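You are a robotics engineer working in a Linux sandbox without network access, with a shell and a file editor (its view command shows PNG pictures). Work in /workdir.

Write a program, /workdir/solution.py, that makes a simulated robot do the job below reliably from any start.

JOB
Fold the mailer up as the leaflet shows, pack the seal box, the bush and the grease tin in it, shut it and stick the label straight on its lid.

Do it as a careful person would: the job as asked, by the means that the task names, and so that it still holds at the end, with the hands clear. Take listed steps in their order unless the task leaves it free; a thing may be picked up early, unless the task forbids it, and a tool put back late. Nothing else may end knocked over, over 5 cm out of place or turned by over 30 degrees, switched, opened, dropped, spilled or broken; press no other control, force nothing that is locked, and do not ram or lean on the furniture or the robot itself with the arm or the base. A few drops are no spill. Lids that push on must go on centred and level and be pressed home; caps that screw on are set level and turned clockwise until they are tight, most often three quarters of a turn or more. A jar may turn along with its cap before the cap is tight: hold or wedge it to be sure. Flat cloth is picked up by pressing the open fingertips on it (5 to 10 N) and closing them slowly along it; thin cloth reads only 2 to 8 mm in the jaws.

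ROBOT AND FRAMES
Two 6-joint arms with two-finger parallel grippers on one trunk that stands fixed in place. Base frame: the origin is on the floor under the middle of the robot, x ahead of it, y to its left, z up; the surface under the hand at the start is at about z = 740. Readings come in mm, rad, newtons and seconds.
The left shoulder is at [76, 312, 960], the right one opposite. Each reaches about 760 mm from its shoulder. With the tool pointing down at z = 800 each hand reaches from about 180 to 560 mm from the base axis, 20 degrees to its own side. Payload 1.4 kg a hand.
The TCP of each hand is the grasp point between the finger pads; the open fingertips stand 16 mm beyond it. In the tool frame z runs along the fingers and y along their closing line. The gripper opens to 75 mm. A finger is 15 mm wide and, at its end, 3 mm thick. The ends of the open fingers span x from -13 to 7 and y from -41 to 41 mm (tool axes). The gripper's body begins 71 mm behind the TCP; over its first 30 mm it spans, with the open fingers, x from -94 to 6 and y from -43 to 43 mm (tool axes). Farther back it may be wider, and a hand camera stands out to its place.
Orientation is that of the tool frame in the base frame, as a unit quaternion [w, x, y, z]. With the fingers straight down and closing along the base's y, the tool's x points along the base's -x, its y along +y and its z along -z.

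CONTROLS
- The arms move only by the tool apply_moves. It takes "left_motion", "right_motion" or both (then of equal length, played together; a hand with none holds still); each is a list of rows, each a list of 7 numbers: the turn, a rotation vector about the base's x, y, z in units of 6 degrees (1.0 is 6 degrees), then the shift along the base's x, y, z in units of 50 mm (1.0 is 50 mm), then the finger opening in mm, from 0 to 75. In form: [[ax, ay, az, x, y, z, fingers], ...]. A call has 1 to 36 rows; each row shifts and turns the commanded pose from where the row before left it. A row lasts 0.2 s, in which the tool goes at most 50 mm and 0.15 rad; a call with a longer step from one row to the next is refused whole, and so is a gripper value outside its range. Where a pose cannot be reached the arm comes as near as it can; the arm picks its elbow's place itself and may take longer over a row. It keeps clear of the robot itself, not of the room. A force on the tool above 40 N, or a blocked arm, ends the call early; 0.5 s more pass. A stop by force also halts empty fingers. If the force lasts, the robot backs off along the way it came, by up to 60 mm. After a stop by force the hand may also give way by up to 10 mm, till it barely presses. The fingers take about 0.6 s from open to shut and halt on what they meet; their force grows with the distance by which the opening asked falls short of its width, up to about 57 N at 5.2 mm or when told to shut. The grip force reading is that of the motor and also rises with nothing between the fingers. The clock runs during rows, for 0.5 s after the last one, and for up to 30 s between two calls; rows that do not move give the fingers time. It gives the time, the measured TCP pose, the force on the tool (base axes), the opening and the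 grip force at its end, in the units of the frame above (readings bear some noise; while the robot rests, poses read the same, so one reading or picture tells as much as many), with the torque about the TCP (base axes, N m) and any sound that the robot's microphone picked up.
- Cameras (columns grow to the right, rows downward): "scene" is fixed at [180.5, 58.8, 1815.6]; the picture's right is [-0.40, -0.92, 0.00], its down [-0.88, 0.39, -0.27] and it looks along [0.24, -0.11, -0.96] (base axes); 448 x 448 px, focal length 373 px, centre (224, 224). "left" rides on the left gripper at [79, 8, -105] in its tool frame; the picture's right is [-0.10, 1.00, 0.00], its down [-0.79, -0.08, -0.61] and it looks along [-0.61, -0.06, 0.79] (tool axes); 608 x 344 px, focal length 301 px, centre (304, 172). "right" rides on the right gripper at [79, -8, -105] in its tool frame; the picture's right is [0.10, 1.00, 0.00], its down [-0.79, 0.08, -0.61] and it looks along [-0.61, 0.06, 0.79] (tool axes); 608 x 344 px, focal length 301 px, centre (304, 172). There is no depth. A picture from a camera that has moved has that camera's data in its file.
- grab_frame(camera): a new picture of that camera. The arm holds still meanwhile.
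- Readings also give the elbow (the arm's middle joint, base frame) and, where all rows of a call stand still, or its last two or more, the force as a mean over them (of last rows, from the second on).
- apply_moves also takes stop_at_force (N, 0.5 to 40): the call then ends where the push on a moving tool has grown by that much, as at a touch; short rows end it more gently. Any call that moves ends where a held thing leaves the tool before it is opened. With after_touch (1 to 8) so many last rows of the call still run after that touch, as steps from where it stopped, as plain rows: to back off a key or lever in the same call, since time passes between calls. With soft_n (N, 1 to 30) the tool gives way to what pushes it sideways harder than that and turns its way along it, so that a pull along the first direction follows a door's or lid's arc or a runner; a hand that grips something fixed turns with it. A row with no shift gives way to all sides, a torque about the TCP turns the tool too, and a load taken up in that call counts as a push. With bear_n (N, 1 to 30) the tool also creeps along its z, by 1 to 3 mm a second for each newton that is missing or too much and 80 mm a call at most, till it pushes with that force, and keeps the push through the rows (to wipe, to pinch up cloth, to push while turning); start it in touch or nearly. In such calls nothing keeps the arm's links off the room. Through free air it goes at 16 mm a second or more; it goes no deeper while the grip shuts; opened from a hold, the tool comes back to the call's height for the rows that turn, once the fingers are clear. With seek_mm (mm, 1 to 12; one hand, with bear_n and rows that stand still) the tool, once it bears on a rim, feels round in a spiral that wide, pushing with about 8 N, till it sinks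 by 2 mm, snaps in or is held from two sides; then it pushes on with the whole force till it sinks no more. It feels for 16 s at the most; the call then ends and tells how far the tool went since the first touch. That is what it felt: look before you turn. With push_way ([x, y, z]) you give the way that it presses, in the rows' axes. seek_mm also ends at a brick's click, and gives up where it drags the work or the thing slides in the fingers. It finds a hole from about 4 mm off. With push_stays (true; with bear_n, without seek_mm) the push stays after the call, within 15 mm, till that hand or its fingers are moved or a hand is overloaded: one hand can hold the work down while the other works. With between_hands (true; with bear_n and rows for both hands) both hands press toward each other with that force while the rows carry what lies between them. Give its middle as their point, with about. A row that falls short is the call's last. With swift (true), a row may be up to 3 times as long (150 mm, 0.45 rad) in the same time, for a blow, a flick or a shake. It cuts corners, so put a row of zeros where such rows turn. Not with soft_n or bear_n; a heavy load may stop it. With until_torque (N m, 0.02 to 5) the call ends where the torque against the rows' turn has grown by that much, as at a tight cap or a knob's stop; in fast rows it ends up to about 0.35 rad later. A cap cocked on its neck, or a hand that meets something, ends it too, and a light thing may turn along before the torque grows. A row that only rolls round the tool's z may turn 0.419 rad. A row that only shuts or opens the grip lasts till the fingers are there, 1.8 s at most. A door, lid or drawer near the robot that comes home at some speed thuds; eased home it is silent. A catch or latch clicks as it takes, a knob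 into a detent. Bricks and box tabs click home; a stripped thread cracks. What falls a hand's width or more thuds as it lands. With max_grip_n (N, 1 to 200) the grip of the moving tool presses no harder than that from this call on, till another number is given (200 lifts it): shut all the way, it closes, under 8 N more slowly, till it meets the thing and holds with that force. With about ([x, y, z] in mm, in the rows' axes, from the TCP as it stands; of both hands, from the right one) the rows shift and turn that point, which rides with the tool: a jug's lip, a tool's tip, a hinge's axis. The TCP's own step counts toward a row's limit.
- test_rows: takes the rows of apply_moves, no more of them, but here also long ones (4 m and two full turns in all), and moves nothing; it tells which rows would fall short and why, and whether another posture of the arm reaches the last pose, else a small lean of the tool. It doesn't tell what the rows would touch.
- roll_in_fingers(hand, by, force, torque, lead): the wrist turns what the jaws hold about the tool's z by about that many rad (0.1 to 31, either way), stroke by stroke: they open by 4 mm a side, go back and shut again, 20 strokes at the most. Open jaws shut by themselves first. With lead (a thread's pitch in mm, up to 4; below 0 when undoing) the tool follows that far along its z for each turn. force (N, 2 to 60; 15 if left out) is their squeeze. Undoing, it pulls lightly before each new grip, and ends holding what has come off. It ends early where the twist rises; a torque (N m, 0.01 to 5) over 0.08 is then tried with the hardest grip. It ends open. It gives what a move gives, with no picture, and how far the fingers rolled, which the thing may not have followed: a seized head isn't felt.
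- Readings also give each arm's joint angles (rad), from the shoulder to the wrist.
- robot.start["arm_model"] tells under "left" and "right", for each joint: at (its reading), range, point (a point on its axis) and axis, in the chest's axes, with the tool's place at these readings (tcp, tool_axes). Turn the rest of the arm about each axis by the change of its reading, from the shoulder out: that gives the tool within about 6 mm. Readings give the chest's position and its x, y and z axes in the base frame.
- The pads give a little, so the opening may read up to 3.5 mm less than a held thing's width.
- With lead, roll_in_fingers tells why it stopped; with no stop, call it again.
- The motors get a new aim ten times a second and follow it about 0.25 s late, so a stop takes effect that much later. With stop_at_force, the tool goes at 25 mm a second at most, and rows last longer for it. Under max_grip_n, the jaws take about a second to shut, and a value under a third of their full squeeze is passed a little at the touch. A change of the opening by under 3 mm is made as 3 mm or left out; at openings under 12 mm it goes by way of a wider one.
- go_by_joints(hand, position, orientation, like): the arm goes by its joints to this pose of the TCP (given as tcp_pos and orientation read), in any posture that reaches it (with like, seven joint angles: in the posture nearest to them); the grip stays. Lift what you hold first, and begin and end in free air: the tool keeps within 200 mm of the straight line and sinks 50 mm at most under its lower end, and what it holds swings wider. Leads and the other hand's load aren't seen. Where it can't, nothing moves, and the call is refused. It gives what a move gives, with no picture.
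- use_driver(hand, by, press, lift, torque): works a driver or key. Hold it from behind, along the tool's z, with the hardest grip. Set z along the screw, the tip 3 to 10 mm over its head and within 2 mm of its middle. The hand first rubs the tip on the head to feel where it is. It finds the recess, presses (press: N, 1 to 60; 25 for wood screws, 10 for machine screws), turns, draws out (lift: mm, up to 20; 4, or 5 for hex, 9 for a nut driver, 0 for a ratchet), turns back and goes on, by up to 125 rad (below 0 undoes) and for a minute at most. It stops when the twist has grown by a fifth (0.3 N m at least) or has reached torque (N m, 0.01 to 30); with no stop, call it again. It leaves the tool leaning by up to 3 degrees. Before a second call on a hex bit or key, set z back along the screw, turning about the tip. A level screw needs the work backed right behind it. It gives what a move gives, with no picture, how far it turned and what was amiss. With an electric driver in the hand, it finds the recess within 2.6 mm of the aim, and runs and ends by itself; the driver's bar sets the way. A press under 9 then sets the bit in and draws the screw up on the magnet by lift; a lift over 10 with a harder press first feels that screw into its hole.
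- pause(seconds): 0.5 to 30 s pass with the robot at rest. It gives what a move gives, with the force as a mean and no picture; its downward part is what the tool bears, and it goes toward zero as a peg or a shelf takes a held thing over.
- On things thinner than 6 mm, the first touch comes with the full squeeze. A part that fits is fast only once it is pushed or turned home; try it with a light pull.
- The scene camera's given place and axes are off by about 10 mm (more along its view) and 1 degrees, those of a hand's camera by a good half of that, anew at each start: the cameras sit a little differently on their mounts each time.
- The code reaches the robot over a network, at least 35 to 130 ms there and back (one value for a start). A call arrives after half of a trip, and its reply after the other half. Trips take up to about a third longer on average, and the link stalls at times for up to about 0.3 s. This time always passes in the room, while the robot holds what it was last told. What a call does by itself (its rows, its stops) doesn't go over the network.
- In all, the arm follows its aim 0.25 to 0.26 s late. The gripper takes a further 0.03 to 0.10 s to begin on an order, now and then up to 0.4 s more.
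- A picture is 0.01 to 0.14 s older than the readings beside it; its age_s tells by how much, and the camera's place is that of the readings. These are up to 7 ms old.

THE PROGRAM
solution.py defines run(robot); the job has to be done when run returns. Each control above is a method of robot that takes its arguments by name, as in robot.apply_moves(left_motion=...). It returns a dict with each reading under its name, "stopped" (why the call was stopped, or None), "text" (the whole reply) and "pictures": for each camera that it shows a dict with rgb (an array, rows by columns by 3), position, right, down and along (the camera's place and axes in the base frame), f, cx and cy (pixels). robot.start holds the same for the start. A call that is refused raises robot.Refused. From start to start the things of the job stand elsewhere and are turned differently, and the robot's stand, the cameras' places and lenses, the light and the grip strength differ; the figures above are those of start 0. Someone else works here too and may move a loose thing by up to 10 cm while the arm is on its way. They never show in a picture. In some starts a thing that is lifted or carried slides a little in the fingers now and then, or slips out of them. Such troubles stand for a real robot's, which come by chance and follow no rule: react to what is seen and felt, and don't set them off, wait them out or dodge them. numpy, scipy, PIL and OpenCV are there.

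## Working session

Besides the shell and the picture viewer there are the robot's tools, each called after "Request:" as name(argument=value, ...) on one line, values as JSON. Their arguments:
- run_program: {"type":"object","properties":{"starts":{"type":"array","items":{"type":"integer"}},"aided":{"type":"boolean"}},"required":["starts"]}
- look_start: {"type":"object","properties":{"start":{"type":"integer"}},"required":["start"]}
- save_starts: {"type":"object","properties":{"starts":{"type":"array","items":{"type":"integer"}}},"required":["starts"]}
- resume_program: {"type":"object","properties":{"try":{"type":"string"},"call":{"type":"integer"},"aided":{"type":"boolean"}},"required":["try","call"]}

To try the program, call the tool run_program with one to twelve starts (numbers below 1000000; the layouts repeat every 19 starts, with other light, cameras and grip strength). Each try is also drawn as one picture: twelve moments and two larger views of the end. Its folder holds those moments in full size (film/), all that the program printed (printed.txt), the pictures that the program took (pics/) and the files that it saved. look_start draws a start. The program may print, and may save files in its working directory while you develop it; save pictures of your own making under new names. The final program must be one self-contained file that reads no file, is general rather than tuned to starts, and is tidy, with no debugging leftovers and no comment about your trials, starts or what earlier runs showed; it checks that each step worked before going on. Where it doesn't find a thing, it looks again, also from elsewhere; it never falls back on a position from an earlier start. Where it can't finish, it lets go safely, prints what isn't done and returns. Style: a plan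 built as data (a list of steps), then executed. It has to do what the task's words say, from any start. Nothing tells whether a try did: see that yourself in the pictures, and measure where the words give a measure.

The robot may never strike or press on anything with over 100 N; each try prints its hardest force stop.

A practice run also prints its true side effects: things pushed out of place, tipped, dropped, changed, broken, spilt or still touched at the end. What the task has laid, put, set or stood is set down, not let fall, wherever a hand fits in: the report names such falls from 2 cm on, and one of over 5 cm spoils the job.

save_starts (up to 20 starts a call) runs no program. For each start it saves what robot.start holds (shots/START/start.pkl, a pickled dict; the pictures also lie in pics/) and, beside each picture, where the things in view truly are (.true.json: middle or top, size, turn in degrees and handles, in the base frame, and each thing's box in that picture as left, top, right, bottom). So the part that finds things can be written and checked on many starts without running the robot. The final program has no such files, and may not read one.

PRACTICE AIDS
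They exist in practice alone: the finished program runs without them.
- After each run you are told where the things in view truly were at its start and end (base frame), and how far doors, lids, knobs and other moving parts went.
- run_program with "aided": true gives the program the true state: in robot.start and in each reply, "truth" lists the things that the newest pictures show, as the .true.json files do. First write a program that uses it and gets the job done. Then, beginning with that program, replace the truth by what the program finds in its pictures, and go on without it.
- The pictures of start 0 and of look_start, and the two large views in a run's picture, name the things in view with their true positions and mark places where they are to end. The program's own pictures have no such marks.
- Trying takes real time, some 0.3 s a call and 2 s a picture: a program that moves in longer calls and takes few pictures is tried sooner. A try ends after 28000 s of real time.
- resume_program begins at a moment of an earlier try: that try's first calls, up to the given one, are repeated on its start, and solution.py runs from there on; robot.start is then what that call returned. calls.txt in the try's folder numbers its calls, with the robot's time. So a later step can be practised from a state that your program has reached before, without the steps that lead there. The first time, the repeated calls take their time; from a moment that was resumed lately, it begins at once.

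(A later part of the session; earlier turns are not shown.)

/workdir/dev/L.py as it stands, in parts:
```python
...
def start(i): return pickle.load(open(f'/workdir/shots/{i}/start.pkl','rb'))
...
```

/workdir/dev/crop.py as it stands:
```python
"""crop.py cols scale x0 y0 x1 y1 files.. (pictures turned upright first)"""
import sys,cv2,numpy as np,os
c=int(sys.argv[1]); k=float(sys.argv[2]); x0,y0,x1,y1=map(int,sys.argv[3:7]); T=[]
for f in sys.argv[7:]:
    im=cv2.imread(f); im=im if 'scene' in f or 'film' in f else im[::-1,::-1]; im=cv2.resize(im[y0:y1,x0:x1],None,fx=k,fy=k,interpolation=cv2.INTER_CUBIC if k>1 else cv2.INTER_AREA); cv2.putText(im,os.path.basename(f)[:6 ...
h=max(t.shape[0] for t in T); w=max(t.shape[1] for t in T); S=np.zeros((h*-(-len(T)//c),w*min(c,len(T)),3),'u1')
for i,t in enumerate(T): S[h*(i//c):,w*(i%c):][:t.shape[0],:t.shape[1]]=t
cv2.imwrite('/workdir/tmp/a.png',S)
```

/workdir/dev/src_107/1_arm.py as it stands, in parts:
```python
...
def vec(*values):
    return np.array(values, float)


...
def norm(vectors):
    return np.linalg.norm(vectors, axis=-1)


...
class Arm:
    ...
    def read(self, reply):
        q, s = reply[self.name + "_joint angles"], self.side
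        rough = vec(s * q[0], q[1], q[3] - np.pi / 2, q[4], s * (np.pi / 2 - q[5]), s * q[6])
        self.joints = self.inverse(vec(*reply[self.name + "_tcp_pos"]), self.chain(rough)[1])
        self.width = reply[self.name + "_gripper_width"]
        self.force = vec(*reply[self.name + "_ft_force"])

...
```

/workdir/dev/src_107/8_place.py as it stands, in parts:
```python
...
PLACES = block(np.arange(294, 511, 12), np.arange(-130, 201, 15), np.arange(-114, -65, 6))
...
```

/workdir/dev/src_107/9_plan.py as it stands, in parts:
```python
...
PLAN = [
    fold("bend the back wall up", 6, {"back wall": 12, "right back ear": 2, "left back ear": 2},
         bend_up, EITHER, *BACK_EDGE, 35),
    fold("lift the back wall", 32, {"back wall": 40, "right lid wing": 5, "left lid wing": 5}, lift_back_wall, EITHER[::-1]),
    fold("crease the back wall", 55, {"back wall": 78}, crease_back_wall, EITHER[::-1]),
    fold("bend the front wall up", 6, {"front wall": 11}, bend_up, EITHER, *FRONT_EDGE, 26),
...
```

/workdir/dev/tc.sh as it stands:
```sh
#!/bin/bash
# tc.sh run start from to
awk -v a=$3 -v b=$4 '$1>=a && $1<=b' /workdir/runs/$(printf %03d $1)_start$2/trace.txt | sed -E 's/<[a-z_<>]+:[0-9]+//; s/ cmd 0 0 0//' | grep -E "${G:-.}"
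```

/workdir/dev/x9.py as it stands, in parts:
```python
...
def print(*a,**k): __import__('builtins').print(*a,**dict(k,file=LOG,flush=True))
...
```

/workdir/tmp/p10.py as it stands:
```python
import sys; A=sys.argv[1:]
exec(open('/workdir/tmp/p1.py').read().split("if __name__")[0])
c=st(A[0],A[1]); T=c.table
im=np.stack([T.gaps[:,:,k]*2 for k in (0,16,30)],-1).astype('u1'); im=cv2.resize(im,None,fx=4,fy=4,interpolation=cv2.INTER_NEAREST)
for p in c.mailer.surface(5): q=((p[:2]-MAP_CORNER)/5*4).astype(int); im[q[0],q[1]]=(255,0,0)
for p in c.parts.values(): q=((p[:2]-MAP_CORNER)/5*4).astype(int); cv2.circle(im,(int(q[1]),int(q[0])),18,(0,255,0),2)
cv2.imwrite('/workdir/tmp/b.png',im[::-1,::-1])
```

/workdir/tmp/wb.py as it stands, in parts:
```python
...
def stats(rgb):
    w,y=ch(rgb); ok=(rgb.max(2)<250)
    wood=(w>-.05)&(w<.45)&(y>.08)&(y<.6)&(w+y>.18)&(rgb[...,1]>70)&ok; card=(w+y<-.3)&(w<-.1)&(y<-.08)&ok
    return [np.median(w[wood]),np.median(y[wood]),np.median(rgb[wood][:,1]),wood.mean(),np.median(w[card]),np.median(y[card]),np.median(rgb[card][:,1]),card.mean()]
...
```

View /workdir/tmp/a.png

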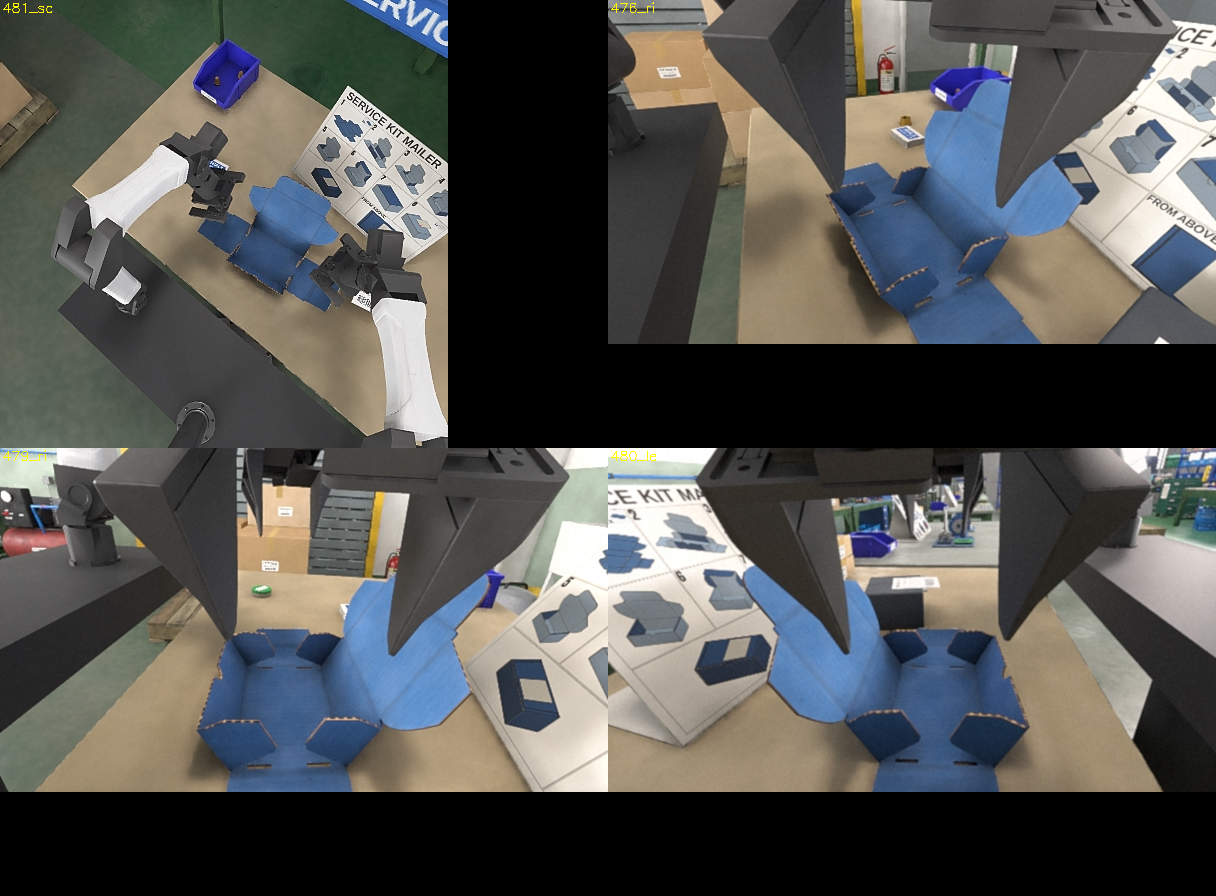

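View /workdir/tmp/b.png

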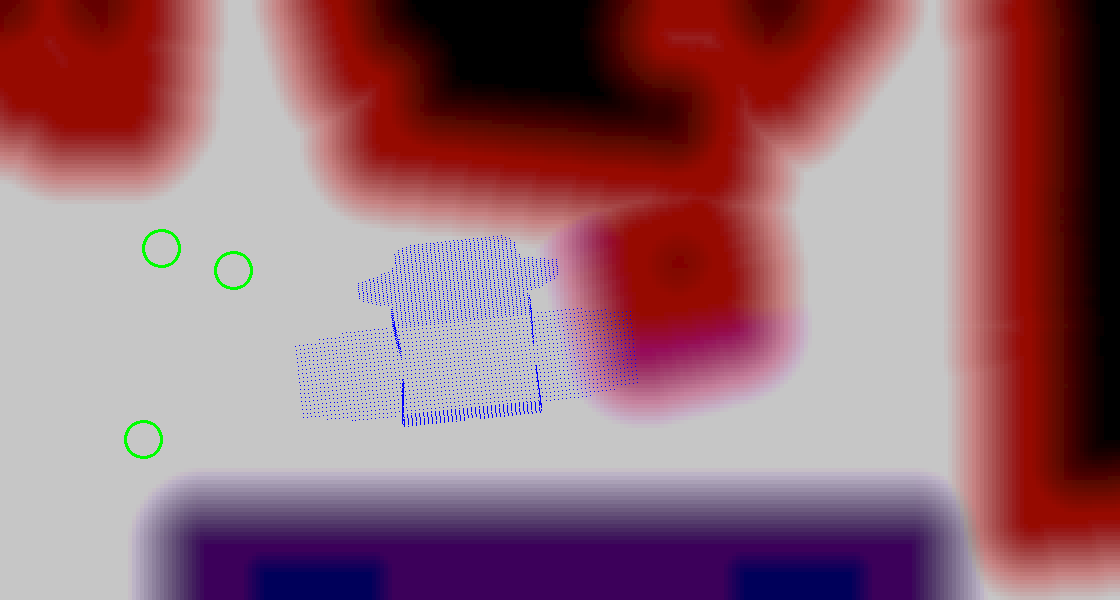

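```bash
cd /workdir; dev/tc.sh 107 64 466 474 | cut -c1-100; echo; dev/tc.sh 107 64 628 635 | cut -c1-100; cat >> tmp/p10.py <<'E'
if len(A)>2:
  rehearse=_re; rehearse(c,PLAN)
  for t in A[2:]:
    n=c.needs[t][0]; k=np.argsort(-n.everywhere)[:12]; print(t,[(PLACES[i].astype(int).tolist(),round(n.everywhere[i])) for i in k])
E
python3 tmp/p10.py 107_start64 505 'raise the right outer wall' 'raise the left outer wall'
```

```text
466 travel:11 R at 139 -14 66 err -1 1 0 F 0 -1 0 w 40 g 0
466 travel:11 L at -138 -15 67 err 2 0 2 F 1 -1 -1 w 40 g 0
467 slide_by_pressing:32 R at 141 -17 3 err 1 -2 -2 cmd 0 0 -8 F -1 0 -10 w 40 g 0
467 slide_by_pressing:32 L at -141 -17 4 err -1 -2 -1 cmd 0 0 -8 F 1 2 -13 w 40 g 0
468 slide_by_pressing:34 R at 143 -23 4 err -5 6 -2 cmd 1 -3 -8 F 3 -3 -7 w 40 g 1
468 slide_by_pressing:34 L at -140 -16 5 err -11 -23 0 cmd 2 3 -8 F 4 9 -19 w 40 g 0
469 slide_by_pressing:34 R at 151 -37 3 err -4 5 -2 cmd 2 -4 -8 F 3 -5 -8 w 40 g 0
469 slide_by_pressing:34 L at -108 59 9 err 8 30 3 cmd 4 7 -8 F 0 2 -1 w 40 g 0
470 slide_by_pressing:34 R at 158 -49 2 err -1 4 -3 cmd 3 -5 -8 F 3 -6 -8 w 40 g 0
470 slide_by_pressing:34 L at -104 60 5 err -1 14 0 cmd 2 1 -8 F 2 2 -8 w 40 g 0
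471 slide_by_pressing:34 R at 162 -57 2 err 1 2 -4 cmd 3 -6 -8 F 3 -5 -9 w 40 g 0
471 slide_by_pressing:34 L at -102 59 4 err -7 2 -1 cmd 2 -2 -8 F 4 -1 -9 w 40 g 0
472 slide_by_pressing:34 R at 162 -58 2 err 1 1 -4 cmd 3 -6 -8 F 3 -4 -10 w 40 g 0
472 slide_by_pressing:34 L at -101 59 4 err -7 2 -1 cmd 4 -2 -8 F 6 -3 -13 w 40 g 0
473 slide_by_pressing:38 R at 160 -52 4 err -1 7 -1 cmd 0 0 -8 F 0 0 -6 w 40 g 0
473 slide_by_pressing:38 L at -102 60 4 err -8 3 -2 cmd 0 0 -8 F 1 0 -12 w 40 g 0
474 let_go:1 R at 162 -57 66 err 1 2 0 F 0 -1 1 w 40 g 0
474 let_go:1 L at -97 57 65 err -3 0 0 F 0 -1 1 w 40 g 0

628 slide_by_pressing:32 R at 141 -17 4 err 1 -2 -1 cmd 0 0 -8 F 0 3 -11 w 40 g 0
628 slide_by_pressing:32 L at -140 -16 4 err 0 -1 -2 cmd 0 0 -8 F -1 3 -13 w 40 g 0
629 slide_by_pressing:34 R at 144 -20 4 err -1 -1 -2 cmd 2 -2 -8 F 3 -2 -11 w 40 g 0
629 slide_by_pressing:34 L at -138 -11 5 err -4 -12 -1 cmd 1 3 -8 F 2 7 -13 w 40 g 0
630 slide_by_pressing:34 R at 148 -22 4 err -1 1 -2 cmd 2 -2 -8 F 2 -3 -9 w 40 g 0
630 slide_by_pressing:34 L at -130 25 5 err -2 7 0 cmd 2 5 -8 F 3 1 -8 w 41 g 2
631 slide_by_pressing:34 R at 151 -24 4 err -1 2 -2 cmd 3 -2 -8 F 4 -1 -9 w 40 g 0
631 slide_by_pressing:34 L at -125 34 4 err -3 1 -1 cmd 2 4 -8 F 2 5 -7 w 40 g 0
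632 slide_by_pressing:34 R at 153 -26 4 err 0 2 -2 cmd 3 -3 -8 F 3 -2 -10 w 40 g 0
632 slide_by_pressing:34 L at -120 43 4 err -2 2 -1 cmd 3 4 -8 F 2 3 -5 w 40 g 0
633 slide_by_pressing:34 R at 153 -27 4 err 0 2 -2 cmd 3 -3 -8 F 2 -3 -11 w 40 g 0
633 slide_by_pressing:34 L at -120 44 4 err -1 3 -1 cmd 3 3 -8 F 3 1 -6 w 40 g 1
634 slide_by_pressing:38 R at 151 -24 5 err -2 4 -1 cmd 0 0 -8 F -2 -1 -10 w 40 g 0
634 slide_by_pressing:38 L at -122 43 4 err -3 2 -1 cmd 0 0 -8 F -1 -1 -11 w 40 g 0
635 let_go:1 R at 155 -29 66 err 2 0 1 F 0 0 0 w 40 g 0
635 let_go:1 L at -118 41 66 err 0 0 1 F 0 -2 0 w 40 g 0
raise the right outer wall [([390, 50, -102], 16), ([498, -130, -102], 14), ([474, -130, -114], 14), ([486, -130, -108], 14), ([366, 35, -96], 14), ([486, -130, -114], 12), ([486, -130, -102], 11), ([498, -115, -108], 11), ([486, -130, -96], 11), ([474, -130, -96], 11), ([474, -130, -102], 11), ([486, -115, -114], 11)]
raise the left outer wall [([426, -130, -96], 48), ([414, -130, -96], 47), ([450, -130, -96], 47), ([438, -130, -96], 47), ([462, -130, -96], 47), ([462, -130, -90], 45), ([426, -130, -102], 45), ([414, -130, -90], 44), ([438, -130, -102], 43), ([426, -130, -90], 43), ([390, -130, -96], 43), ([438, -130, -90], 43)]
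```

```bash
cd /workdir; cat > tmp/sl.py <<'E'
import glob,re,numpy as np,sys
for r in sorted(sum([glob.glob(f'/workdir/runs/{p}_start*') for p in sys.argv[1:]],[])):
    try: L=open(r+'/log.txt').read().split('\n')
    except: continue
    out=[]; last=None; pend=None; ph='a'
    for l in L:
        if 'crease the front wall ok' in l: out.append('|')
        if 'roll the right inner wall in ok' in l: out.append('||')
        m=re.search(r'slide \[(.*?)\] \[(.*?)\]',l)
        if m: pend=np.array(m[2].split(),float)-np.array(m[1].split(),float); continue
        m=re.search(r' at \[(.*?)\]',l)
        if m:
            p=np.array(m[1].split(),float)
            if pend is not None and last is not None:
                w=np.array([1,1,2.4]); d=(p-last)*w; q=pend*w; out.append(f'{d@q/(q@q):.1f}'[-2:].replace('.0','1' if d@q/(q@q)>.5 else '0')+f'({np.linalg.norm(q):.0f})')
            last=p; pend=None
    if out: print(r[-11:],' '.join(out))
E
python3 tmp/sl.py 107 104 '09[0-9]' | cut -c1-200 | tail -48
```

```text
/093_start2 .1(28)
094_start19 .7(46) .7(165) | .8(108) .8(25) .8(81)
094_start20 .8(111) | .8(185) .7(32) .8(134) || 1(41) .8(22) .9(103)
094_start21 | .8(62) .5(17) .7(187) .6(20) .1(9) 0(8) .8(109) || 1(39)
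094_start22 .8(42) .5(105) .8(57) | .7(68) .8(27) .7(84) .6(28) .5(10) .8(85) || .8(30) .9(40) 1(32) .9(64)
094_start24 .8(32) .8(260) | .7(88) .7(22) .8(72) .3(17) || 1(195) 1(76) 1(96)
094_start25 .9(44) .6(115) .7(48) | .6(60) .7(24) .8(60) || .9(58) .9(30) 1(61)
094_start26 .8(21) .9(64) .8(39) | .8(122) .8(22) .9(96) .5(14) .8(84) .9(71) .9(124) || 1(51) 1(58) .9(42) 1(82)
094_start27 .8(130) | .8(45) .8(84) .8(36) .9(102) .5(17) .9(27) .8(98) || 1(108) 1(66) 1(85)
094_start29 .8(68) .8(40) | .8(65) .9(100) .8(104)
094_start31 .8(42) .8(166) .8(41) | .8(191) .7(30) .8(122) || 1(49) 1(82)
094_start33 .8(106) .9(38) | .8(71) || .9(44) .8(36) 1(7)
104_start23 | .7(50) .4(15) || 1(90) 1(48)
104_start28 .8(161) .9(59) | .8(42) .9(111) || 1(26) .9(86)
104_start30 .8(73) | .8(134) || 1(21) 1(77)
104_start34 .8(134) .8(112) | .9(86) .8(122) .7(24) .8(149) || 1(36) .1(24) .9(33)
104_start35 .8(122) .8(117) | .7(32) .9(64) || 1(55)
104_start36 .7(238) .7(76) .6(29) .6(96) .6(44) | .7(108) .8(31) .7(124) || 1(119) .9(32) .9(30)
104_start37 .7(81) .9(28) | .9(47) .9(100) ||
104_start39 .7(23) .9(200) | .8(176) .6(39) || .9(61) .9(83)
104_start46 .7(116) .8(32) | .8(87) .7(29) .3(94) .1(67) .1(63) .3(57) .8(43) || 1(62) 1(37) .9(81)
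104_start48 .8(66) | .8(99) .8(137) || .9(91) 1(44)
104_start51 .8(21) .7(27) .5(10) .8(127) .8(43) | .7(102) .8(28) .9(63) || .9(30) 1(44) .5(114)
104_start52 .8(91) .9(40) | .9(72) || .9(43) 1(44)
107_start57 .7(216) .8(38) | .8(44) .8(214) .8(47) || .9(111)
107_start59 .9(72) .8(33) .8(83) .5(77) .6(41) | .6(16) .9(87) .7(79) .6(28) .3(9) .9(88) || 1(25) 1(40)
107_start62 .9(94) .7(36) | .5(17) || .9(44) 1(43) .9(57)
107_start63 .8(41) .6(85) .8(35) | .8(69) .8(56) || .8(29) 1(51)
107_start64 .7(23) .6(16) .6(69) .7(33) .7(38) | .7(153) .8(52) .8(93) .8(40) .3(92) .1(67) 0(70) 0(71) 0(71) 0(69) 0(66) 0(66) 0(63) .3(62) .7(44) .6(14) || 1(42) .9(83) 1(106)
107_start65 .7(20) .8(111) .8(23) | .9(91) .4(95) .5(61) .7(32) || 1(59) .9(46)
107_start68 .8(64) | .8(127) || 1(91)
107_start69 .7(48) .7(158) .8(45) | .8(192) .7(39) .8(89) || 1(34) .9(80)
107_start70 .9(21) .7(127) .8(48) | .8(123) .6(24) .7(72) || .9(30) 1(29)
107_start75 .7(77) .8(29) | .8(47) .8(97) || .9(73) 1(30)
107_start77 .9(108) | .8(186) .8(31) .8(125) || .8(33)
```

```bash
cd /workdir; dev/tc.sh 107 59 129 135 | cut -c1-100; echo; dev/tc.sh 107 59 164 168 | cut -c1-100; echo; dev/tc.sh 107 59 199 203 | cut -c1-100; grep -c "crease the back wall FAILED" runs/{09,10}*/log.txt | grep -v ':0'; for s in 57 62 63; do grep 'crease_back_wall:1[5-7]' runs/107_start$s/trace.txt | cut -c1-100; done
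```

```text
129 hold:3 R at 181 -3 1 err 3 -3 -5 cmd 0 0 -15 F -1 2 -20 w 74 g 0
130 crease_back_wall:16 r at 181 -4 1 err 3 -4 -5 cmd 0 0 -15 F -1 2 -18 w 74 g 0
130 crease_back_wall:16 L at -65 197 23 err 0 -2 -2 F 0 2 0 w 0 g 40
131 crease_back_wall:17 r at 180 -3 1 err 2 -3 -5 cmd 0 0 -15 F 0 2 -19 w 74 g 0
131 crease_back_wall:17 L at -67 33 74 err -2 -2 -4 cmd 0 -2 -1 F 1 1 -1 w 0 g 39
132 sweep:5 r at 180 -3 1 err 2 -3 -5 cmd 0 0 -15 F 0 2 -18 w 74 g 0
132 sweep:5 L at -67 15 63 err -2 -3 -7 cmd 0 -2 -1 F -1 -3 0 w 0 g 40
133 sweep:5 r at 180 -3 1 err 2 -3 -5 cmd 0 0 -15 F 0 1 -17 w 74 g 0
133 sweep:5 L at -68 4 49 err -3 5 -4 cmd 0 -1 -1 F 2 -3 0 w 0 g 39
134 sweep:5 r at 180 -3 1 err 2 -3 -5 cmd 0 0 -15 F -1 2 -18 w 75 g 0
134 sweep:5 L at -68 1 48 err -3 3 -5 cmd 0 -1 -1 F 2 -2 -1 w 0 g 39
135 dwell:1 r at 180 -3 1 err 2 -3 -6 cmd 0 0 -15 F -1 2 -17 w 75 g 0
135 dwell:1 L at -68 1 48 err -3 3 -5 cmd 0 -1 -1 F 1 -1 1 w 0 g 39

164 hold:3 R at 179 -5 1 err 1 -5 -5 cmd 0 0 -15 F -1 7 -20 w 75 g 0
165 crease_back_wall:16 r at 180 -4 1 err 2 -4 -5 cmd 0 0 -15 F 0 3 -18 w 75 g 0
165 crease_back_wall:16 L at -65 196 28 err 0 0 -1 F 1 -2 0 w 0 g 36
166 crease_back_wall:17 r at 179 -3 1 err 1 -3 -5 cmd 0 0 -15 F -2 3 -18 w 75 g 0
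166 crease_back_wall:17 L at -66 34 75 err -1 -1 -3 cmd 0 -2 -1 F 0 -4 0 w 0 g 36
167 sweep:5 r at 179 -3 1 err 1 -3 -5 cmd 0 0 -15 F 0 3 -19 w 75 g 0
167 sweep:5 L at -69 16 64 err -4 -1 -6 cmd 0 -2 -1 F -1 -3 1 w 0 g 36
168 sweep:5 r at 179 -3 1 err 1 -3 -5 cmd 0 0 -15 F -1 2 -19 w 75 g 0
168 sweep:5 L at -69 6 49 err -4 6 -5 cmd 0 -1 -1 F 1 -2 -1 w 0 g 36

199 hold:3 R at 179 -4 1 err 1 -4 -5 cmd 0 0 -15 F -1 5 -21 w 75 g 0
200 crease_back_wall:16 r at 179 -4 1 err 1 -4 -5 cmd 0 0 -15 F -1 4 -19 w 75 g 0
200 crease_back_wall:16 L at -65 198 25 err -1 0 -2 F 0 -3 1 w 0 g 35
201 crease_back_wall:17 r at 179 -4 1 err 1 -4 -5 cmd 0 0 -15 F -2 4 -20 w 75 g 0
201 crease_back_wall:17 L at -67 35 76 err -2 0 -2 cmd 0 -2 -1 F 0 -1 0 w 0 g 35
202 sweep:5 r at 179 -4 1 err 1 -4 -5 cmd 0 0 -15 F -1 3 -19 w 75 g 0
202 sweep:5 L at -67 15 67 err -2 -2 -3 cmd 0 -2 -1 F 0 -1 -1 w 0 g 35
203 sweep:5 r at 179 -4 1 err 1 -4 -5 cmd 0 0 -15 F -2 3 -19 w 75 g 0
203 sweep:5 L at -67 -1 52 err -2 -1 -3 cmd 0 -1 -2 F 0 0 -2 w 0 g 34
runs/107_start59/log.txt:2
147 crease_back_wall:16<attempt:5 r at 181 -2 3 err 3 -2 -3 cmd 0 0 -15 F -1 2 -19 w 75 g 0
147 crease_back_wall:16<attempt:5 L at -64 198 21 err 1 -2 -3 cmd 0 0 0 F 0 0 0 w 0 g 43
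148 crease_back_wall:17<attempt:5 r at 180 -2 3 err 3 -2 -3 cmd 0 0 -15 F -2 2 -20 w 75 g 0
148 crease_back_wall:17<attempt:5 L at -66 36 77 err -1 0 -2 cmd 0 -2 -1 F 0 -4 0 w 0 g 42
130 crease_back_wall:16<attempt:5 r at 180 -3 2 err 2 -3 -4 cmd 0 0 -15 F 0 0 -18 w 75 g 0
130 crease_back_wall:16<attempt:5 L at -64 198 27 err 0 0 0 cmd 0 0 0 F 1 5 -1 w 0 g 39
131 crease_back_wall:17<attempt:5 r at 180 -3 2 err 2 -3 -4 cmd 0 0 -15 F 0 1 -19 w 75 g 0
131 crease_back_wall:17<attempt:5 L at -65 39 76 err 0 3 -3 cmd 0 -2 -1 F -1 -3 0 w 0 g 38
139 crease_back_wall:16<attempt:5 r at 181 -5 6 err 3 -5 0 cmd 0 0 -15 F -2 3 -25 w 75 g 0
139 crease_back_wall:16<attempt:5 L at -65 200 20 err -1 -2 -3 cmd 0 0 0 F 0 2 -1 w 0 g 45
140 crease_back_wall:17<attempt:5 r at 181 -5 6 err 3 -5 0 cmd 0 0 -15 F -2 2 -25 w 75 g 0
140 crease_back_wall:17<attempt:5 L at -65 37 76 err 0 2 -3 cmd 0 -2 -1 F -1 -2 -1 w 0 g 45
```

```bash
cd /workdir; grep -h FAILED runs/{094,104,107}*/log.txt | sed 's/.*t=[0-9]* //' | sort | uniq -c | sort -rn; ls -d runs/{094,104,107}* | wc -l; dev/tc.sh 107 70 529 546 | cut -c1-100 | grep -v ' [rl] at';  dev/tc.sh 107 70 573 580 | cut -c1-100 | grep -v ' [rl] at'; dev/tc.sh 107 75 435 442 | cut -c1-100 | grep -v ' [rl] at'
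```

```text
     15 stick the label on FAILED
     15 bend the front wall further FAILED
     14 pack the grease tin FAILED
      8 bend the front wall up FAILED
      5 roll the left inner wall in FAILED
      5 raise the right outer wall FAILED
      3 shut the lid FAILED
      2 raise the left outer wall FAILED
      2 crease the back wall FAILED
      2 bend the back wall up FAILED
      1 roll the right inner wall in FAILED
      1 lay the label on the lid FAILED
      1 crease the front wall FAILED
36
529 take_front_wall:3 R at 40 -57 34 err 0 -2 -1 F -1 1 0 w 46 g 0
530 take_front_wall:4 R at 38 -54 35 err -2 1 -1 F 0 -1 -1 w 3 g 19
531 raise_side:9 R at 41 -54 33 err 1 2 -2 cmd 0 0 -8 F 0 0 -10 w 3 g 19
532 clear_wing:5 L at -176 14 132 err 2 -2 1 F 1 -2 0 w 0 g 41
533 raise_side:11 L at -237 -2 17 err -2 2 -1 F 1 0 0 w 0 g 41
534 raise_side:12 R at 42 -43 62 err 2 -2 -2 F -3 4 0 w 3 g 19
535 raise_side:13 L at -210 -1 1 err -7 3 -2 cmd 0 0 -2 F 2 -1 0 w 0 g 41
536 raise_side:14 R at 45 -56 32 err 5 0 -3 cmd 0 0 -14 F -1 -1 -19 w 3 g 19
537 sweep:5 L at -192 -1 42 err 2 2 4 cmd 0 0 1 F 1 -1 1 w 0 g 41
538 sweep:5 L at -172 0 73 err 2 3 2 F 1 -2 0 w 0 g 41
539 sweep:5 L at -144 -2 93 err 1 2 2 F 1 -2 1 w 0 g 41
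540 sweep:5 L at -115 -3 99 err 1 2 0 F 0 -2 0 w 0 g 41
541 sweep:5 L at -89 -4 99 err -1 1 -1 F 1 1 1 w 2 g 0
542 sweep:5 L at -75 -3 93 err 1 1 -1 F -1 0 0 w 16 g 0
543 dwell:1 L at -75 -3 93 err 1 1 -1 F 0 0 0 w 16 g 0
544 raise_side:18 L at -178 -2 120 err 1 1 1 F 1 -1 0 w 0 g 45
545 free_front_wall:3 R at 40 -56 38 err 0 -1 3 F -1 3 0 w 3 g 19
546 free_front_wall:4 R at 75 -59 93 err -3 -1 0 F 1 -2 1 w 46 g 0
573 raise_side:11 L at -235 -3 20 err 0 1 2 F -1 2 0 w 0 g 44
574 raise_side:12 R at 42 -44 63 err 2 -4 -1 F -2 4 0 w 3 g 19
575 raise_side:13 L at -211 -3 0 err -8 1 -3 cmd 0 0 -2 F 3 -2 -1 w 0 g 44
576 raise_side:14 R at 43 -56 32 err 4 0 -4 cmd 0 0 -14 F -2 0 -20 w 3 g 19
577 sweep:5 L at -200 -3 38 err -6 1 0 cmd 0 0 1 F 3 -1 1 w 0 g 45
578 sweep:5 L at -177 -2 69 err 0 1 3 cmd 1 0 1 F 2 -1 1 w 0 g 44
579 sweep:5 L at -150 -2 90 err 1 1 1 cmd 1 0 0 F 2 -1 1 w 0 g 44
580 sweep:5 L at -121 -4 99 err 1 0 1 cmd 1 0 0 F 2 -2 2 w 0 g 45
435 raise_side:11 L at -235 -2 15 err 0 2 -3 F -2 2 -2 w 0 g 39
436 raise_side:12 R at 39 -44 64 err -1 -4 0 F -3 3 0 w 3 g 17
437 raise_side:13 L at -215 1 2 err -12 5 -1 cmd 0 0 -2 F 5 -1 -4 w 0 g 39
438 raise_side:14 R at 42 -58 30 err 2 -3 -5 cmd 0 0 -14 F -2 -1 -18 w 3 g 17
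439 sweep:5 L at -193 -5 37 err 1 -1 -1 cmd 0 0 1 F 2 -1 1 w 0 g 39
440 sweep:5 L at -174 -5 69 err 2 -2 1 cmd 1 0 1 F -1 0 0 w 0 g 38
441 sweep:5 L at -147 -5 90 err 2 -2 0 cmd 1 0 0 F 0 -1 1 w 0 g 39
442 sweep:5 L at -118 -6 99 err 1 -1 -1 cmd 1 0 0 F 1 -2 0 w 0 g 39
```

```bash
cd /workdir; V='detour|raised in|aside' W=170 dev/lg.py 107 62:615:672; dev/tc.sh 107 62 648 672 | cut -c1-100; ls runs/107_start62/v | grep -E '^6[4-8][0-9]_' | tr '\n' ' '
```

```text
#### 62 
620 at [456 26 -78] err [2 0 0] sh 0.88 llw=93/94
=620 t=1139 fold left lid wing in ok
621 go (-1,) [-10, 38]
645 at [458 28 -78] err [0 0 -1] sh 0.88 l=/-11 tf=68/71
=645 t=1188 fold tuck flap in ok
646 go (-1,) [-16, 33]
aim l [-9 -4 -2] 0.3
!! 658 [stopped in row 2 (left hand): held thing left tool
648 anchor:6 R at 87 -18 43 err 0 -2 -1 F -1 1 -1 w 38 g 0
649 anchor:7 R at 86 -15 45 err -1 1 1 F 0 0 -2 w 9 g 27
650 anchor:8 R at 87 -21 36 err 0 -5 -8 cmd 0 0 -16 F 0 4 -22 w 9 g 27
651 travel:11 r at 87 -21 36 err 0 -5 -8 cmd 0 0 -16 F 0 4 -21 w 9 g 26
651 travel:11 L at -58 94 229 err -2 -1 0 F -1 1 0 w 60 g 0
653 lead_lid:29 r at 87 -21 36 err 0 -5 -8 cmd 0 0 -16 F 0 3 -22 w 9 g 27
653 lead_lid:29 L at -29 98 194 err 0 2 1 F -1 -3 0 w 60 g 0
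654 follow:4 r at 87 -21 36 err 0 -5 -8 cmd 0 0 -16 F 0 5 -22 w 9 g 26
654 follow:4 L at -30 79 175 err -1 2 -3 cmd 0 0 -1 F -1 -3 -1 w 60 g 0
655 follow:4 r at 87 -21 36 err 0 -5 -8 cmd 0 0 -16 F 0 3 -22 w 9 g 26
655 follow:4 L at -27 66 171 err 2 -1 0 cmd 0 -1 -2 F -1 0 -1 w 60 g 0
656 follow:4 r at 87 -21 36 err 0 -5 -8 cmd 0 0 -16 F 0 3 -22 w 9 g 26
656 follow:4 L at -29 55 159 err 0 -4 -4 cmd 0 -1 -2 F 0 -1 -3 w 60 g 0
657 follow:4 r at 87 -21 36 err 0 -5 -8 cmd 0 0 -16 F 0 4 -21 w 9 g 26
657 follow:4 L at -29 50 151 err 0 -3 -2 cmd -1 -1 -2 F 0 2 -2 w 63 g 0
658 follow:4 r at 86 -13 46 err -1 3 2 cmd 0 0 -16 F -1 0 0 w 9 g 26
658 follow:4 L at -29 55 141 err 0 11 -5 cmd 0 0 -1 F 0 0 2 w 53 g 6
660 press_anew:11 R at 86 -22 33 err -1 -6 -11 cmd 0 0 -16 F -1 4 -23 w 9 g 26
660 press_anew:11 L at -30 51 140 err -2 8 -6 cmd 0 0 -1 F -2 -4 -3 w 54 g 8
661 follow:4 r at 87 -22 33 err 0 -6 -11 cmd 0 0 -16 F -1 5 -22 w 9 g 27
661 follow:4 L at -29 49 139 err -1 13 0 cmd -1 -1 0 F 0 -2 0 w 53 g 22
662 follow:4 r at 87 -22 33 err 0 -6 -11 cmd 0 0 -16 F -2 3 -22 w 9 g 26
662 follow:4 L at -29 47 139 err 0 15 6 cmd -1 -3 1 F 0 -6 -3 w 53 g 22
663 follow:4 r at 86 -22 33 err -1 -6 -11 cmd 0 0 -16 F -1 4 -23 w 9 g 27
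663 follow:4 L at -29 41 135 err -1 9 2 F 1 -4 0 w 56 g 4
664 follow:4 r at 86 -22 33 err -1 -6 -11 cmd 0 0 -16 F 0 4 -22 w 9 g 27
664 follow:4 L at -30 41 135 err -1 9 2 cmd 0 -1 0 F 1 -4 -1 w 56 g 4
665 follow:4 r at 86 -22 33 err -1 -6 -11 cmd 0 0 -16 F 0 3 -23 w 9 g 27
665 follow:4 L at -30 46 132 err -1 14 -1 cmd 0 -2 0 F 2 -5 -2 w 52 g 22
666 follow:4 r at 86 -22 33 err -1 -6 -11 cmd 0 0 -16 F -1 4 -23 w 9 g 27
666 follow:4 L at -30 46 132 err -1 13 -1 cmd 0 -4 0 F 1 -5 0 w 52 g 22
667 lead_lid:34 r at 86 -22 33 err -1 -6 -11 cmd 0 0 -16 F -2 4 -22 w 9 g 26
667 lead_lid:34 L at -30 48 132 err -1 15 -1 F 1 1 0 w 51 g 21
668 lead_lid:35 R at 87 -43 90 err 0 -7 -9 F 0 -1 1 w 38 g 0
669 travel:11 R at 167 -8 171 err 2 -8 -9 F 0 2 0 w 73 g 0
670 follow:4 L at -27 22 130 err 1 -2 1 cmd 0 -2 0 F 0 -4 -4 w 51 g 21
671 follow:4 L at -28 21 130 err 1 -4 1 cmd 0 -2 -1 F -1 -4 -2 w 51 g 21
640_right.png 641_left.png 643_right.png 644_left.png 645_scene.png 652_left.png 672_right.png 673_left.png 684_right.png 685_left.png 
```

```bash
cd /workdir; python3 dev/crop.py 2 1 0 0 608 344 runs/107_start62/v/652_left.png runs/107_start62/v/672_right.png runs/107_start62/v/673_left.png runs/107_start62/v/772_right.png runs/107_start62/v/773_left.png runs/107_start62/v/758_left.png;  dev/tc.sh 107 62 759 771 | cut -c1-100 | grep ' L at'
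```

```text
759 lead_lid:29 L at -28 82 197 err 0 -1 1 F 0 -1 -1 w 54 g 0
760 follow:4 L at -31 68 176 err -2 0 -5 cmd 0 0 -1 F -1 -2 -2 w 57 g 0
761 follow:4 L at -30 59 171 err -1 -1 -1 cmd 0 -1 -1 F -1 -1 0 w 60 g 0
762 follow:4 L at -28 47 161 err 1 -5 0 cmd 0 -1 -2 F -1 0 -2 w 63 g 0
763 follow:4 L at -30 44 149 err -1 -4 -1 cmd 0 0 -2 F 1 1 -2 w 66 g 1
764 follow:4 L at -30 40 143 err 0 -3 0 cmd 0 0 -2 F 2 4 -2 w 58 g 1
765 follow:4 L at -30 39 141 err 0 -1 3 cmd 0 1 -1 F 0 2 -2 w 47 g 1
766 follow:4 L at -28 40 138 err 1 1 6 cmd 1 1 -1 F 1 0 -2 w 39 g 0
767 lead_lid:34 L at -28 38 139 err 2 -1 7 F 1 -4 -4 w 39 g 2
770 follow:4 L at -27 25 137 err 3 -6 8 cmd 0 -2 0 F 0 -3 -2 w 39 g 2
771 follow:4 L at -28 25 135 err 2 -7 6 cmd 0 -2 -2 F 0 2 -2 w 39 g 2
```

View /workdir/tmp/a.png

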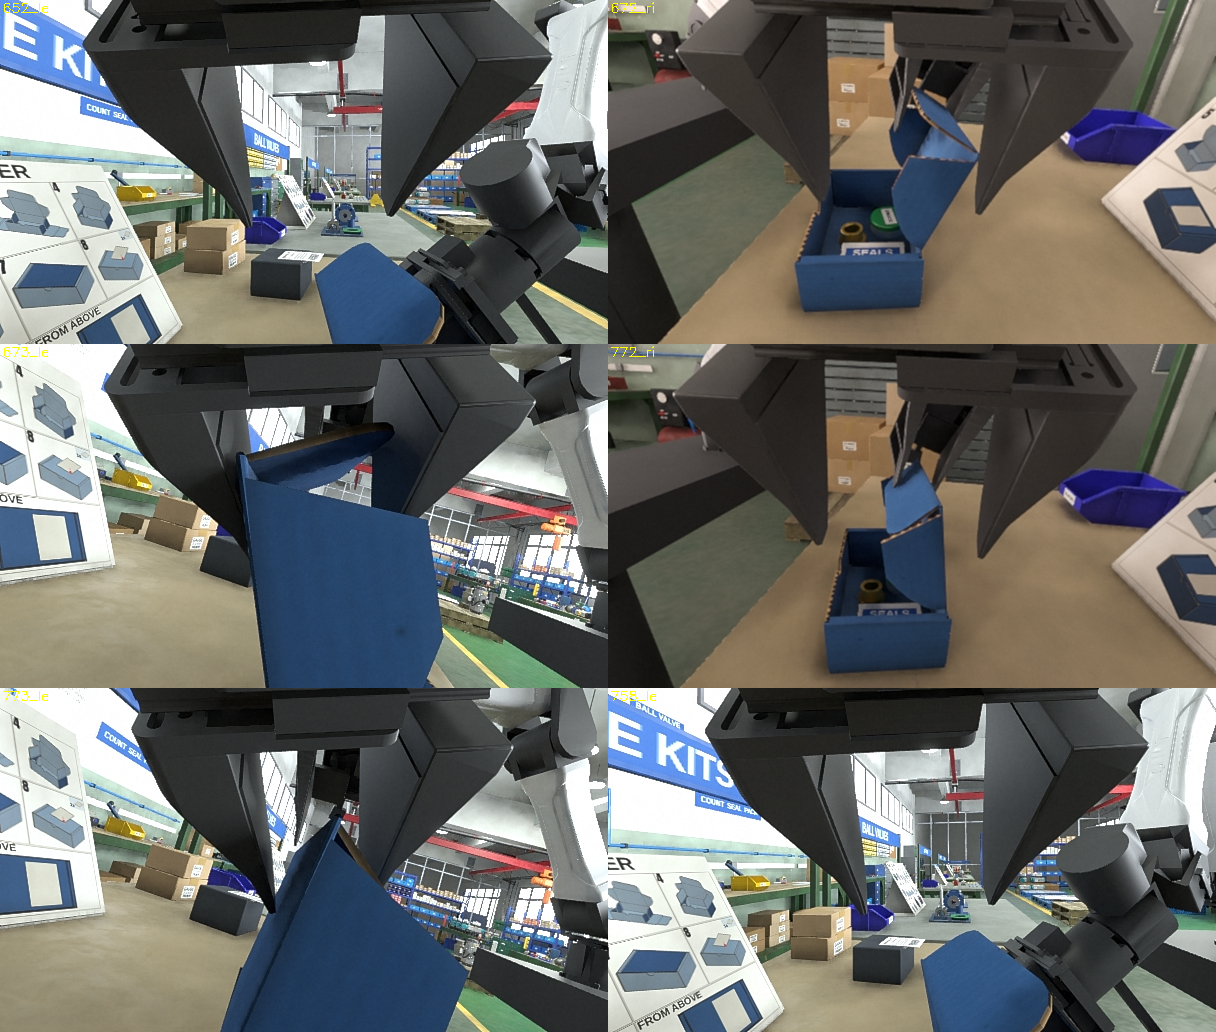

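```bash
cd /workdir; cat > tmp/wb2.py <<'E'
exec(open('/workdir/tmp/wb.py').read().split("if __name__")[0])
from scipy.spatial import KDTree
def chroma(rgb):
    logs = np.log(cv2.GaussianBlur(rgb.astype(np.float32), (0, 0), 0.6) + 8)
    return logs[..., 0] - logs[..., 1], logs[..., 1] - logs[..., 2]
TINTS = vec((0.1, 0.215), (-0.33, -0.305), (0, -0.01))
def white_balance(rgb):
    small = cv2.resize(rgb, None, fx=0.25, fy=0.25, interpolation=cv2.INTER_AREA)
    tints = KDTree(np.stack(chroma(small), -1)[small.max(2) < 245])
    casts = np.array(list(product(np.arange(-0.25, 0.25, 0.01), repeat=2)))
    counts = sum(tints.query_ball_point(casts[:, None] + TINTS, reach, return_length=True) for reach in (0.015, 0.04))
    warm, yellow = casts[np.sqrt(counts).sum(1).argmax()]
    gains = np.exp([-warm, 0, yellow])
    return gains / gains.min()
for c in ('scene','right','left'):
    S=[]; t=time.time()
    for i in sorted(map(int,os.listdir('shots'))):
        rgb=start(i)['pictures'][c]['rgb']; g=white_balance(rgb); b=(rgb*g).clip(0,255).astype('u1'); w,y=chroma(b); k=(abs(w)<.06)&(abs(y)<.08)&(b.max(2)<120)
        S.append([i]+stats(b)+[np.median(w[k]),np.median(y[k]),g.max()])
    S=np.array(S); print(c,time.time()-t); print(np.nanpercentile(S[:,1:],[0,2,10,50,90,98,100],axis=0)); print(S[S[:,1].argsort()[[0,1,-2,-1]],0],S[S[:,2].argsort()[[0,1,-2,-1]],0])
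E
python3 tmp/wb2.py 2>&1 | grep -v Warn; cat dev/ed.py; grep -n "chroma(\|\.rgb" dev/src/*.py | cut -c1-150
```

```text
scene 3.728471040725708
[[  0.09   0.2  109.     0.17  -0.41  -0.37  68.     0.04  -0.02  -0.02   1.  ]
 [  0.1    0.2  121.68   0.17  -0.39  -0.36  70.24   0.04  -0.01  -0.01   1.01]
 [  0.1    0.21 133.     0.22  -0.38  -0.36  78.     0.06  -0.01  -0.01   1.02]
 [  0.1    0.22 155.     0.28  -0.36  -0.34  94.     0.08   0.01   0.     1.05]
 [  0.11   0.23 187.4    0.33  -0.35  -0.33 114.     0.12   0.02   0.01   1.11]
 [  0.11   0.23 195.     0.37  -0.34  -0.32 123.44   0.15   0.02   0.02   1.14]
 [  0.11   0.24 195.     0.43  -0.34  -0.32 128.     0.18   0.03   0.02   1.16]]
[1000. 1014. 1042.    1.] [1022. 1055.   18.   15.]
right 3.7609736919403076
[[  0.1    0.21 125.     0.31  -0.4   -0.36  77.     0.09  -0.01  -0.01   1.  ]
 [  0.1    0.21 131.     0.32  -0.39  -0.36  79.24   0.13  -0.01  -0.01   1.  ]
 [  0.1    0.21 141.8    0.33  -0.39  -0.35  85.8    0.18  -0.    -0.01   1.01]
 [  0.11   0.22 162.     0.39  -0.37  -0.34 102.     0.26   0.01   0.01   1.04]
 [  0.11   0.23 186.2    0.47  -0.35  -0.32 121.2    0.31   0.02   0.02   1.1 ]
 [  0.12   0.24 198.88   0.55  -0.35  -0.32 132.     0.32   0.03   0.03   1.14]
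 [  0.12   0.24 200.     0.55  -0.34  -0.31 133.     0.33   0.03   0.03   1.2 ]]
[1049.   14. 1018.    2.] [1022. 1057.    4.    6.]
left 3.6811952590942383
[[  0.09   0.19 121.     0.13  -0.4   -0.36  71.     0.01  -0.02  -0.01   1.  ]
 [  0.09   0.2  127.56   0.32  -0.4   -0.36  78.56   0.01  -0.01  -0.01   1.01]
 [  0.1    0.21 142.     0.38  -0.39  -0.35  84.     0.05  -0.    -0.     1.02]
 [  0.1    0.22 159.     0.43  -0.36  -0.34  97.     0.21   0.01   0.01   1.04]
 [  0.11   0.23 182.2    0.48  -0.34  -0.32 112.     0.24   0.02   0.02   1.12]
 [  0.11   0.23 201.52   0.5   -0.28  -0.29 124.     0.26   0.03   0.04   1.19]
 [  0.12   0.24 213.     0.51  -0.2   -0.28 156.     0.26   0.03   0.04   1.3 ]]
[1047. 1007.   15.   60.] [   5. 1031.    4. 1012.]
def sub(f,a,b):
    p=f if '/' in f else '/workdir/dev/src/'+f; s=open(p).read(); assert s.count(a)==1,(f,a,s.count(a)); open(p,'w').write(s.replace(a,b))
def between(f,a,b,new):
    p=f if '/' in f else '/workdir/dev/src/'+f; s=open(p).read(); i=s.index(a); j=s.index(b,i+1) if b else len(s); open(p,'w').write(s[:i]+new+s[j:])
dev/src/2_see.py:36:        self.rgb, self.place, self.axes, self.read = picture["rgb"], place, axes, (place, axes)
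dev/src/2_see.py:42:        mask = np.zeros(self.rgb.shape[:2], np.uint8)
dev/src/2_see.py:64:        red, green, blue = np.moveaxis(self.rgb.astype(np.float32), 2, 0)
dev/src/2_see.py:396:    tint = np.mean([np.abs(view.rgb[..., 2].astype(float) - view.rgb[..., 0]) for view in views], 0)
dev/src/2_things.py:17:def chroma(view):
dev/src/2_things.py:19:    logs = np.log(cv2.GaussianBlur(view.rgb.astype(np.float32), (0, 0), 0.6) + 8)
dev/src/2_things.py:24:    warm, yellow = chroma(view)
dev/src/2_things.py:73:        for middle, heading, sides in patches(from_above(view, part.colour(*chroma(view)), part.height), part.size):
dev/src/2_things.py:83:    part, (warm, yellow) = PARTS[name], chroma(view)
dev/src/2_things.py:84:    pale = (abs(warm) < 0.2) & (abs(yellow + 0.07) < 0.18) & (view.rgb.min(2) > 60) & (view.blueness[1] == 0)
dev/src/2_things.py:95:        red, _, blue = np.median(view.rgb[bare], 0) if bare.any() else (0, 0, 255)
dev/src/2_things.py:96:        return (view.rgb.min(2) > min(1.35 * blue, 240),
dev/src/2_things.py:97:                (view.rgb[..., 0] < 0.7 * red) & ~bare & (view.blueness[1] != 1), bare)
dev/src/2_things.py:114:    unprinted = cv2.morphologyEx(view.rgb, cv2.MORPH_CLOSE, disc(7)) + 8.0
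```

```bash
cd /workdir; cat dev/src/6_pack.py
```

```text
# ---------------------------------------------------------------- the parts

def column(points, top):
    return np.concatenate([np.c_[points, np.full(len(points), TABLE + z)] for z in np.linspace(4, top, 2 + int(top) // 25)])


def part_rim(name, place):
    """Points round a part's footprint."""
    if name != "seal box":
        return ring(place, PARTS[name].size[1] / 2)
    return place[:2] + (ring(vec(0, 0), 50).clip((-35, -23), (35, 23)) @ rz(place[2])[:2, :2].T)


def obstacles(cell, without=None):
    """Points on the mailer and the loose parts."""
    loose = [column(part_rim(name, place), 18) for name, place in cell.parts.items() if name != without]
    card = cell.mailer.surface(10)
    return np.concatenate(loose + [card[card[:, 2] > TABLE + 6]])


def grasp_at(name, place, heading, lean, tilt=0):
    opening = PARTS[name].width + 22
    height = 3.5 + 7 * abs(sind(lean)) + 0.4 * opening * abs(sind(tilt))
    return Way(vec(*place[:2], TABLE + height), attitude(heading, lean, tilt), opening, pace=12)


def choose_grasp(cell, name, leans, tilts=(0,)):
    """The hand and the heading, lean and tilt with which it takes a part most freely; None if there is no room."""
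    place, points, options = cell.parts[name], obstacles(cell, name), []
    headings = place[2] % 180 + vec(0, 180) if name == "seal box" else np.arange(45, 316, 15)
    side = LEFT if place[1] > -60 else RIGHT
    for pose in product(headings, leans, tilts):
        grasp = grasp_at(name, place, *pose)
        room = min(cell.arms[side].room(grasp), cell.arms[side].room(raised(grasp, 45)), 3 * hand_gap(grasp, points),
                   2 * cell.table.gap(hand_points(grasp)))
        options.append((min(room, 30) - 0.02 * abs(pose[0] - 195) - 0.05 * abs(pose[1] - 20) - abs(pose[2]), room, pose))
    _, room, pose = max(options)
    return (side, pose) if room > 6 else None


def sight_part(cell, name, side):
    """Where this hand's camera sees a part lying on the table; None if it does not."""
    return spot_part(name, [cell.view(side)], lambda middle: cell.table.gap(vec((*middle, TABLE))) > 10)


def look_at_part(cell, name, side, pose):
    """Looks at a part from as steeply above as the arm allows. Tells whether it still lies where it did."""
    place, (heading, lean, tilt) = cell.parts[name], pose
    hovers = [withdrawn(grasp_at(name, place, heading, angle, slant), 85)
              for slant in (tilt, 2 * tilt) for angle in np.linspace(min(lean, 0), lean, 4)]
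    cell.travel({side: max(hovers, key=lambda way: min(cell.arms[side].room(way), 10))}, still=1)
    seen = sight_part(cell, name, side)
    cell.parts[name] = find_part(cell, name) if seen is None else seen
    return seen is not None and norm(seen[:2] - place[:2]) < 25 and (name != "seal box" or abs(wrap(seen[2] - place[2], 180)) < 12)


def find_part(cell, name):
    """Looks for a part all over the table."""
    for side in LEFT, RIGHT:
        for way in lookouts(side)[::-1]:
            if hand_gap(way, obstacles(cell)) > 45:
                cell.travel({side: way}, still=1)
                place = sight_part(cell, name, side)
                if place is not None:
                    return place
    raise Trouble(f"the {name} is not to be seen")


def lift(cell, name, side, pose):
    """Grips a part and lifts it a little. Tells whether it has come along."""
    place, (heading, lean, tilt) = cell.parts[name], pose
    grasp = grasp_at(name, place, heading + wrap(place[2] - heading, 180) * (name == "seal box"), lean, tilt)
    cell.move({side: [raised(grasp, 30, 20)]}, free=True)
    cell.move({side: [raised(grasp, 28), grasp]}, still=1)
    cell.move({side: [grasp._replace(grip=0)]}, still=8, grip_force=PARTS[name].force)
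    cell.held_part = side, name, grasp
    if cell.grips(side, name):
        cell.move({side: [raised(grasp._replace(grip=0), 35, 12)]}, free=True)
    if not cell.grips(side, name):
        cell.move({side: [grasp._replace(grip=0)] + [grasp] * 4 + [withdrawn(grasp, 45)]}, grip_force=200)
    return bool(cell.held_part)


def pick(cell, name, leans, tilts=(0,)):
    """Takes a part off the table. Returns the hand with its heading, lean and tilt, or None if there is no room."""
    for _ in range(8):
        choice = choose_grasp(cell, name, leans, tilts)
        if choice is None:
            return None
        cell.park(-choice[0])
        if look_at_part(cell, name, *choice) and lift(cell, name, *choice):
            del cell.parts[name]
            return choice
    raise Trouble(f"the {name} is not to be got hold of")


def set_down(cell, side, way, height):
    """Lowers what a hand holds from this height till it stands, lets go and rises again."""
    arm = cell.arms[side]
    held = way._replace(grip=0)
    cell.move({side: [raised(held, height, 20)]}, free=True)
    cell.move({side: [raised(held, height - 2), raised(held, 12, 10), raised(held, -2, 4)]}, still=1)
    cell.held_part = None
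    loose = raised(way, -1, 10)._replace(grip=arm.width + 9)
    cell.move({side: [loose] * 4 + [raised(loose, 25, 10), raised(loose, height + 15, 20)]}, grip_force=200)


def put_in(cell, name, side=LEFT):
    """Sets the held part down in its place in the mailer."""
    part = PARTS[name]
    height = grasp_at(name, (0, 0), 0, part.lean).tip[2] - TABLE + CARD

    def target(frame, v=part.place[1]):
        return frame.way((part.place[0] * frame.sign, v, height), attitude(-90, part.lean), 0)

    cell.travel({side: raised(target(cell.side(side), -25), 125)}, still=1)
    if cell.grips(side, name):
        set_down(cell, side, target(cell.aim(side)), 78)


def distance_to(spots, points):
    return norm(spots[:, None, :2] - points[:, :2]).min(1, initial=500)


def move_aside(cell, name):
    """Moves a part to where it is out of the way and easy to take for packing."""
    choice = pick(cell, name, range(-55, 51, 15), (0, -7, 7, -11, 11))
    if choice is None:
        raise Trouble(f"there is no room to take the {name}")
    side, (_, lean, tilt) = choice
    arm, spots = cell.arms[side], block(np.arange(260, 561, 20), -side * np.arange(160, 581, 20), (TABLE,))
    rooms = np.min([distance_to(spots, cell.keep_clear) - 55, distance_to(spots, obstacles(cell)) - 60,
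                    cell.table.gap(spots[:, None]) - 55, cell.table.behind_edge(spots) - 60], 0)
    merits, options = rooms.clip(max=30) - 0.03 * norm(spots[:, :2] - (430, -330 * side)), []
    for k, heading in product(np.argsort(-merits)[:120], 180 - side * vec(0, 25)):
        room = min(arm.room(raised(grasp_at(name, spots[k], heading, *pose), height))
                   for pose in ((lean, tilt), (PARTS[name].lean, 0)) for height in (0, 60))
        options.append((merits[k] + 3 * min(room, 20), *spots[k, :2], heading))
    place = vec(*max(options)[1:])
    way = grasp_at(name, place, place[2], lean, tilt)._replace(grip=0)
    cell.travel({side: raised(way, 40, 25)}, still=1)
    if cell.grips(side, name):
        set_down(cell, side, way, 30)
    else:
        place = find_part(cell, name)
    cell.parts[name] = place


def pack(cell, name):
    for _ in range(3):
        choice = pick(cell, name, (PARTS[name].lean,))
        if choice:
            return put_in(cell, name, choice[0])
        move_aside(cell, name)


def packed(cell, name):
    """Whether the part is seen in the mailer. If it has got lost on its way there, it is looked for."""
    if sum(area_inside(name, cell.mailer, view) for view in cell.views) > 0.45 * PARTS[name].width ** 2:
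        cell.parts.pop(name, None)
    elif name not in cell.parts:
        place = find_part(cell, name)
        if (np.abs((place - cell.mailer.place)[:2] @ cell.mailer.axes[:2, :2]) > (85, 54)).any():
            cell.parts[name] = place
    return name not in cell.parts
```

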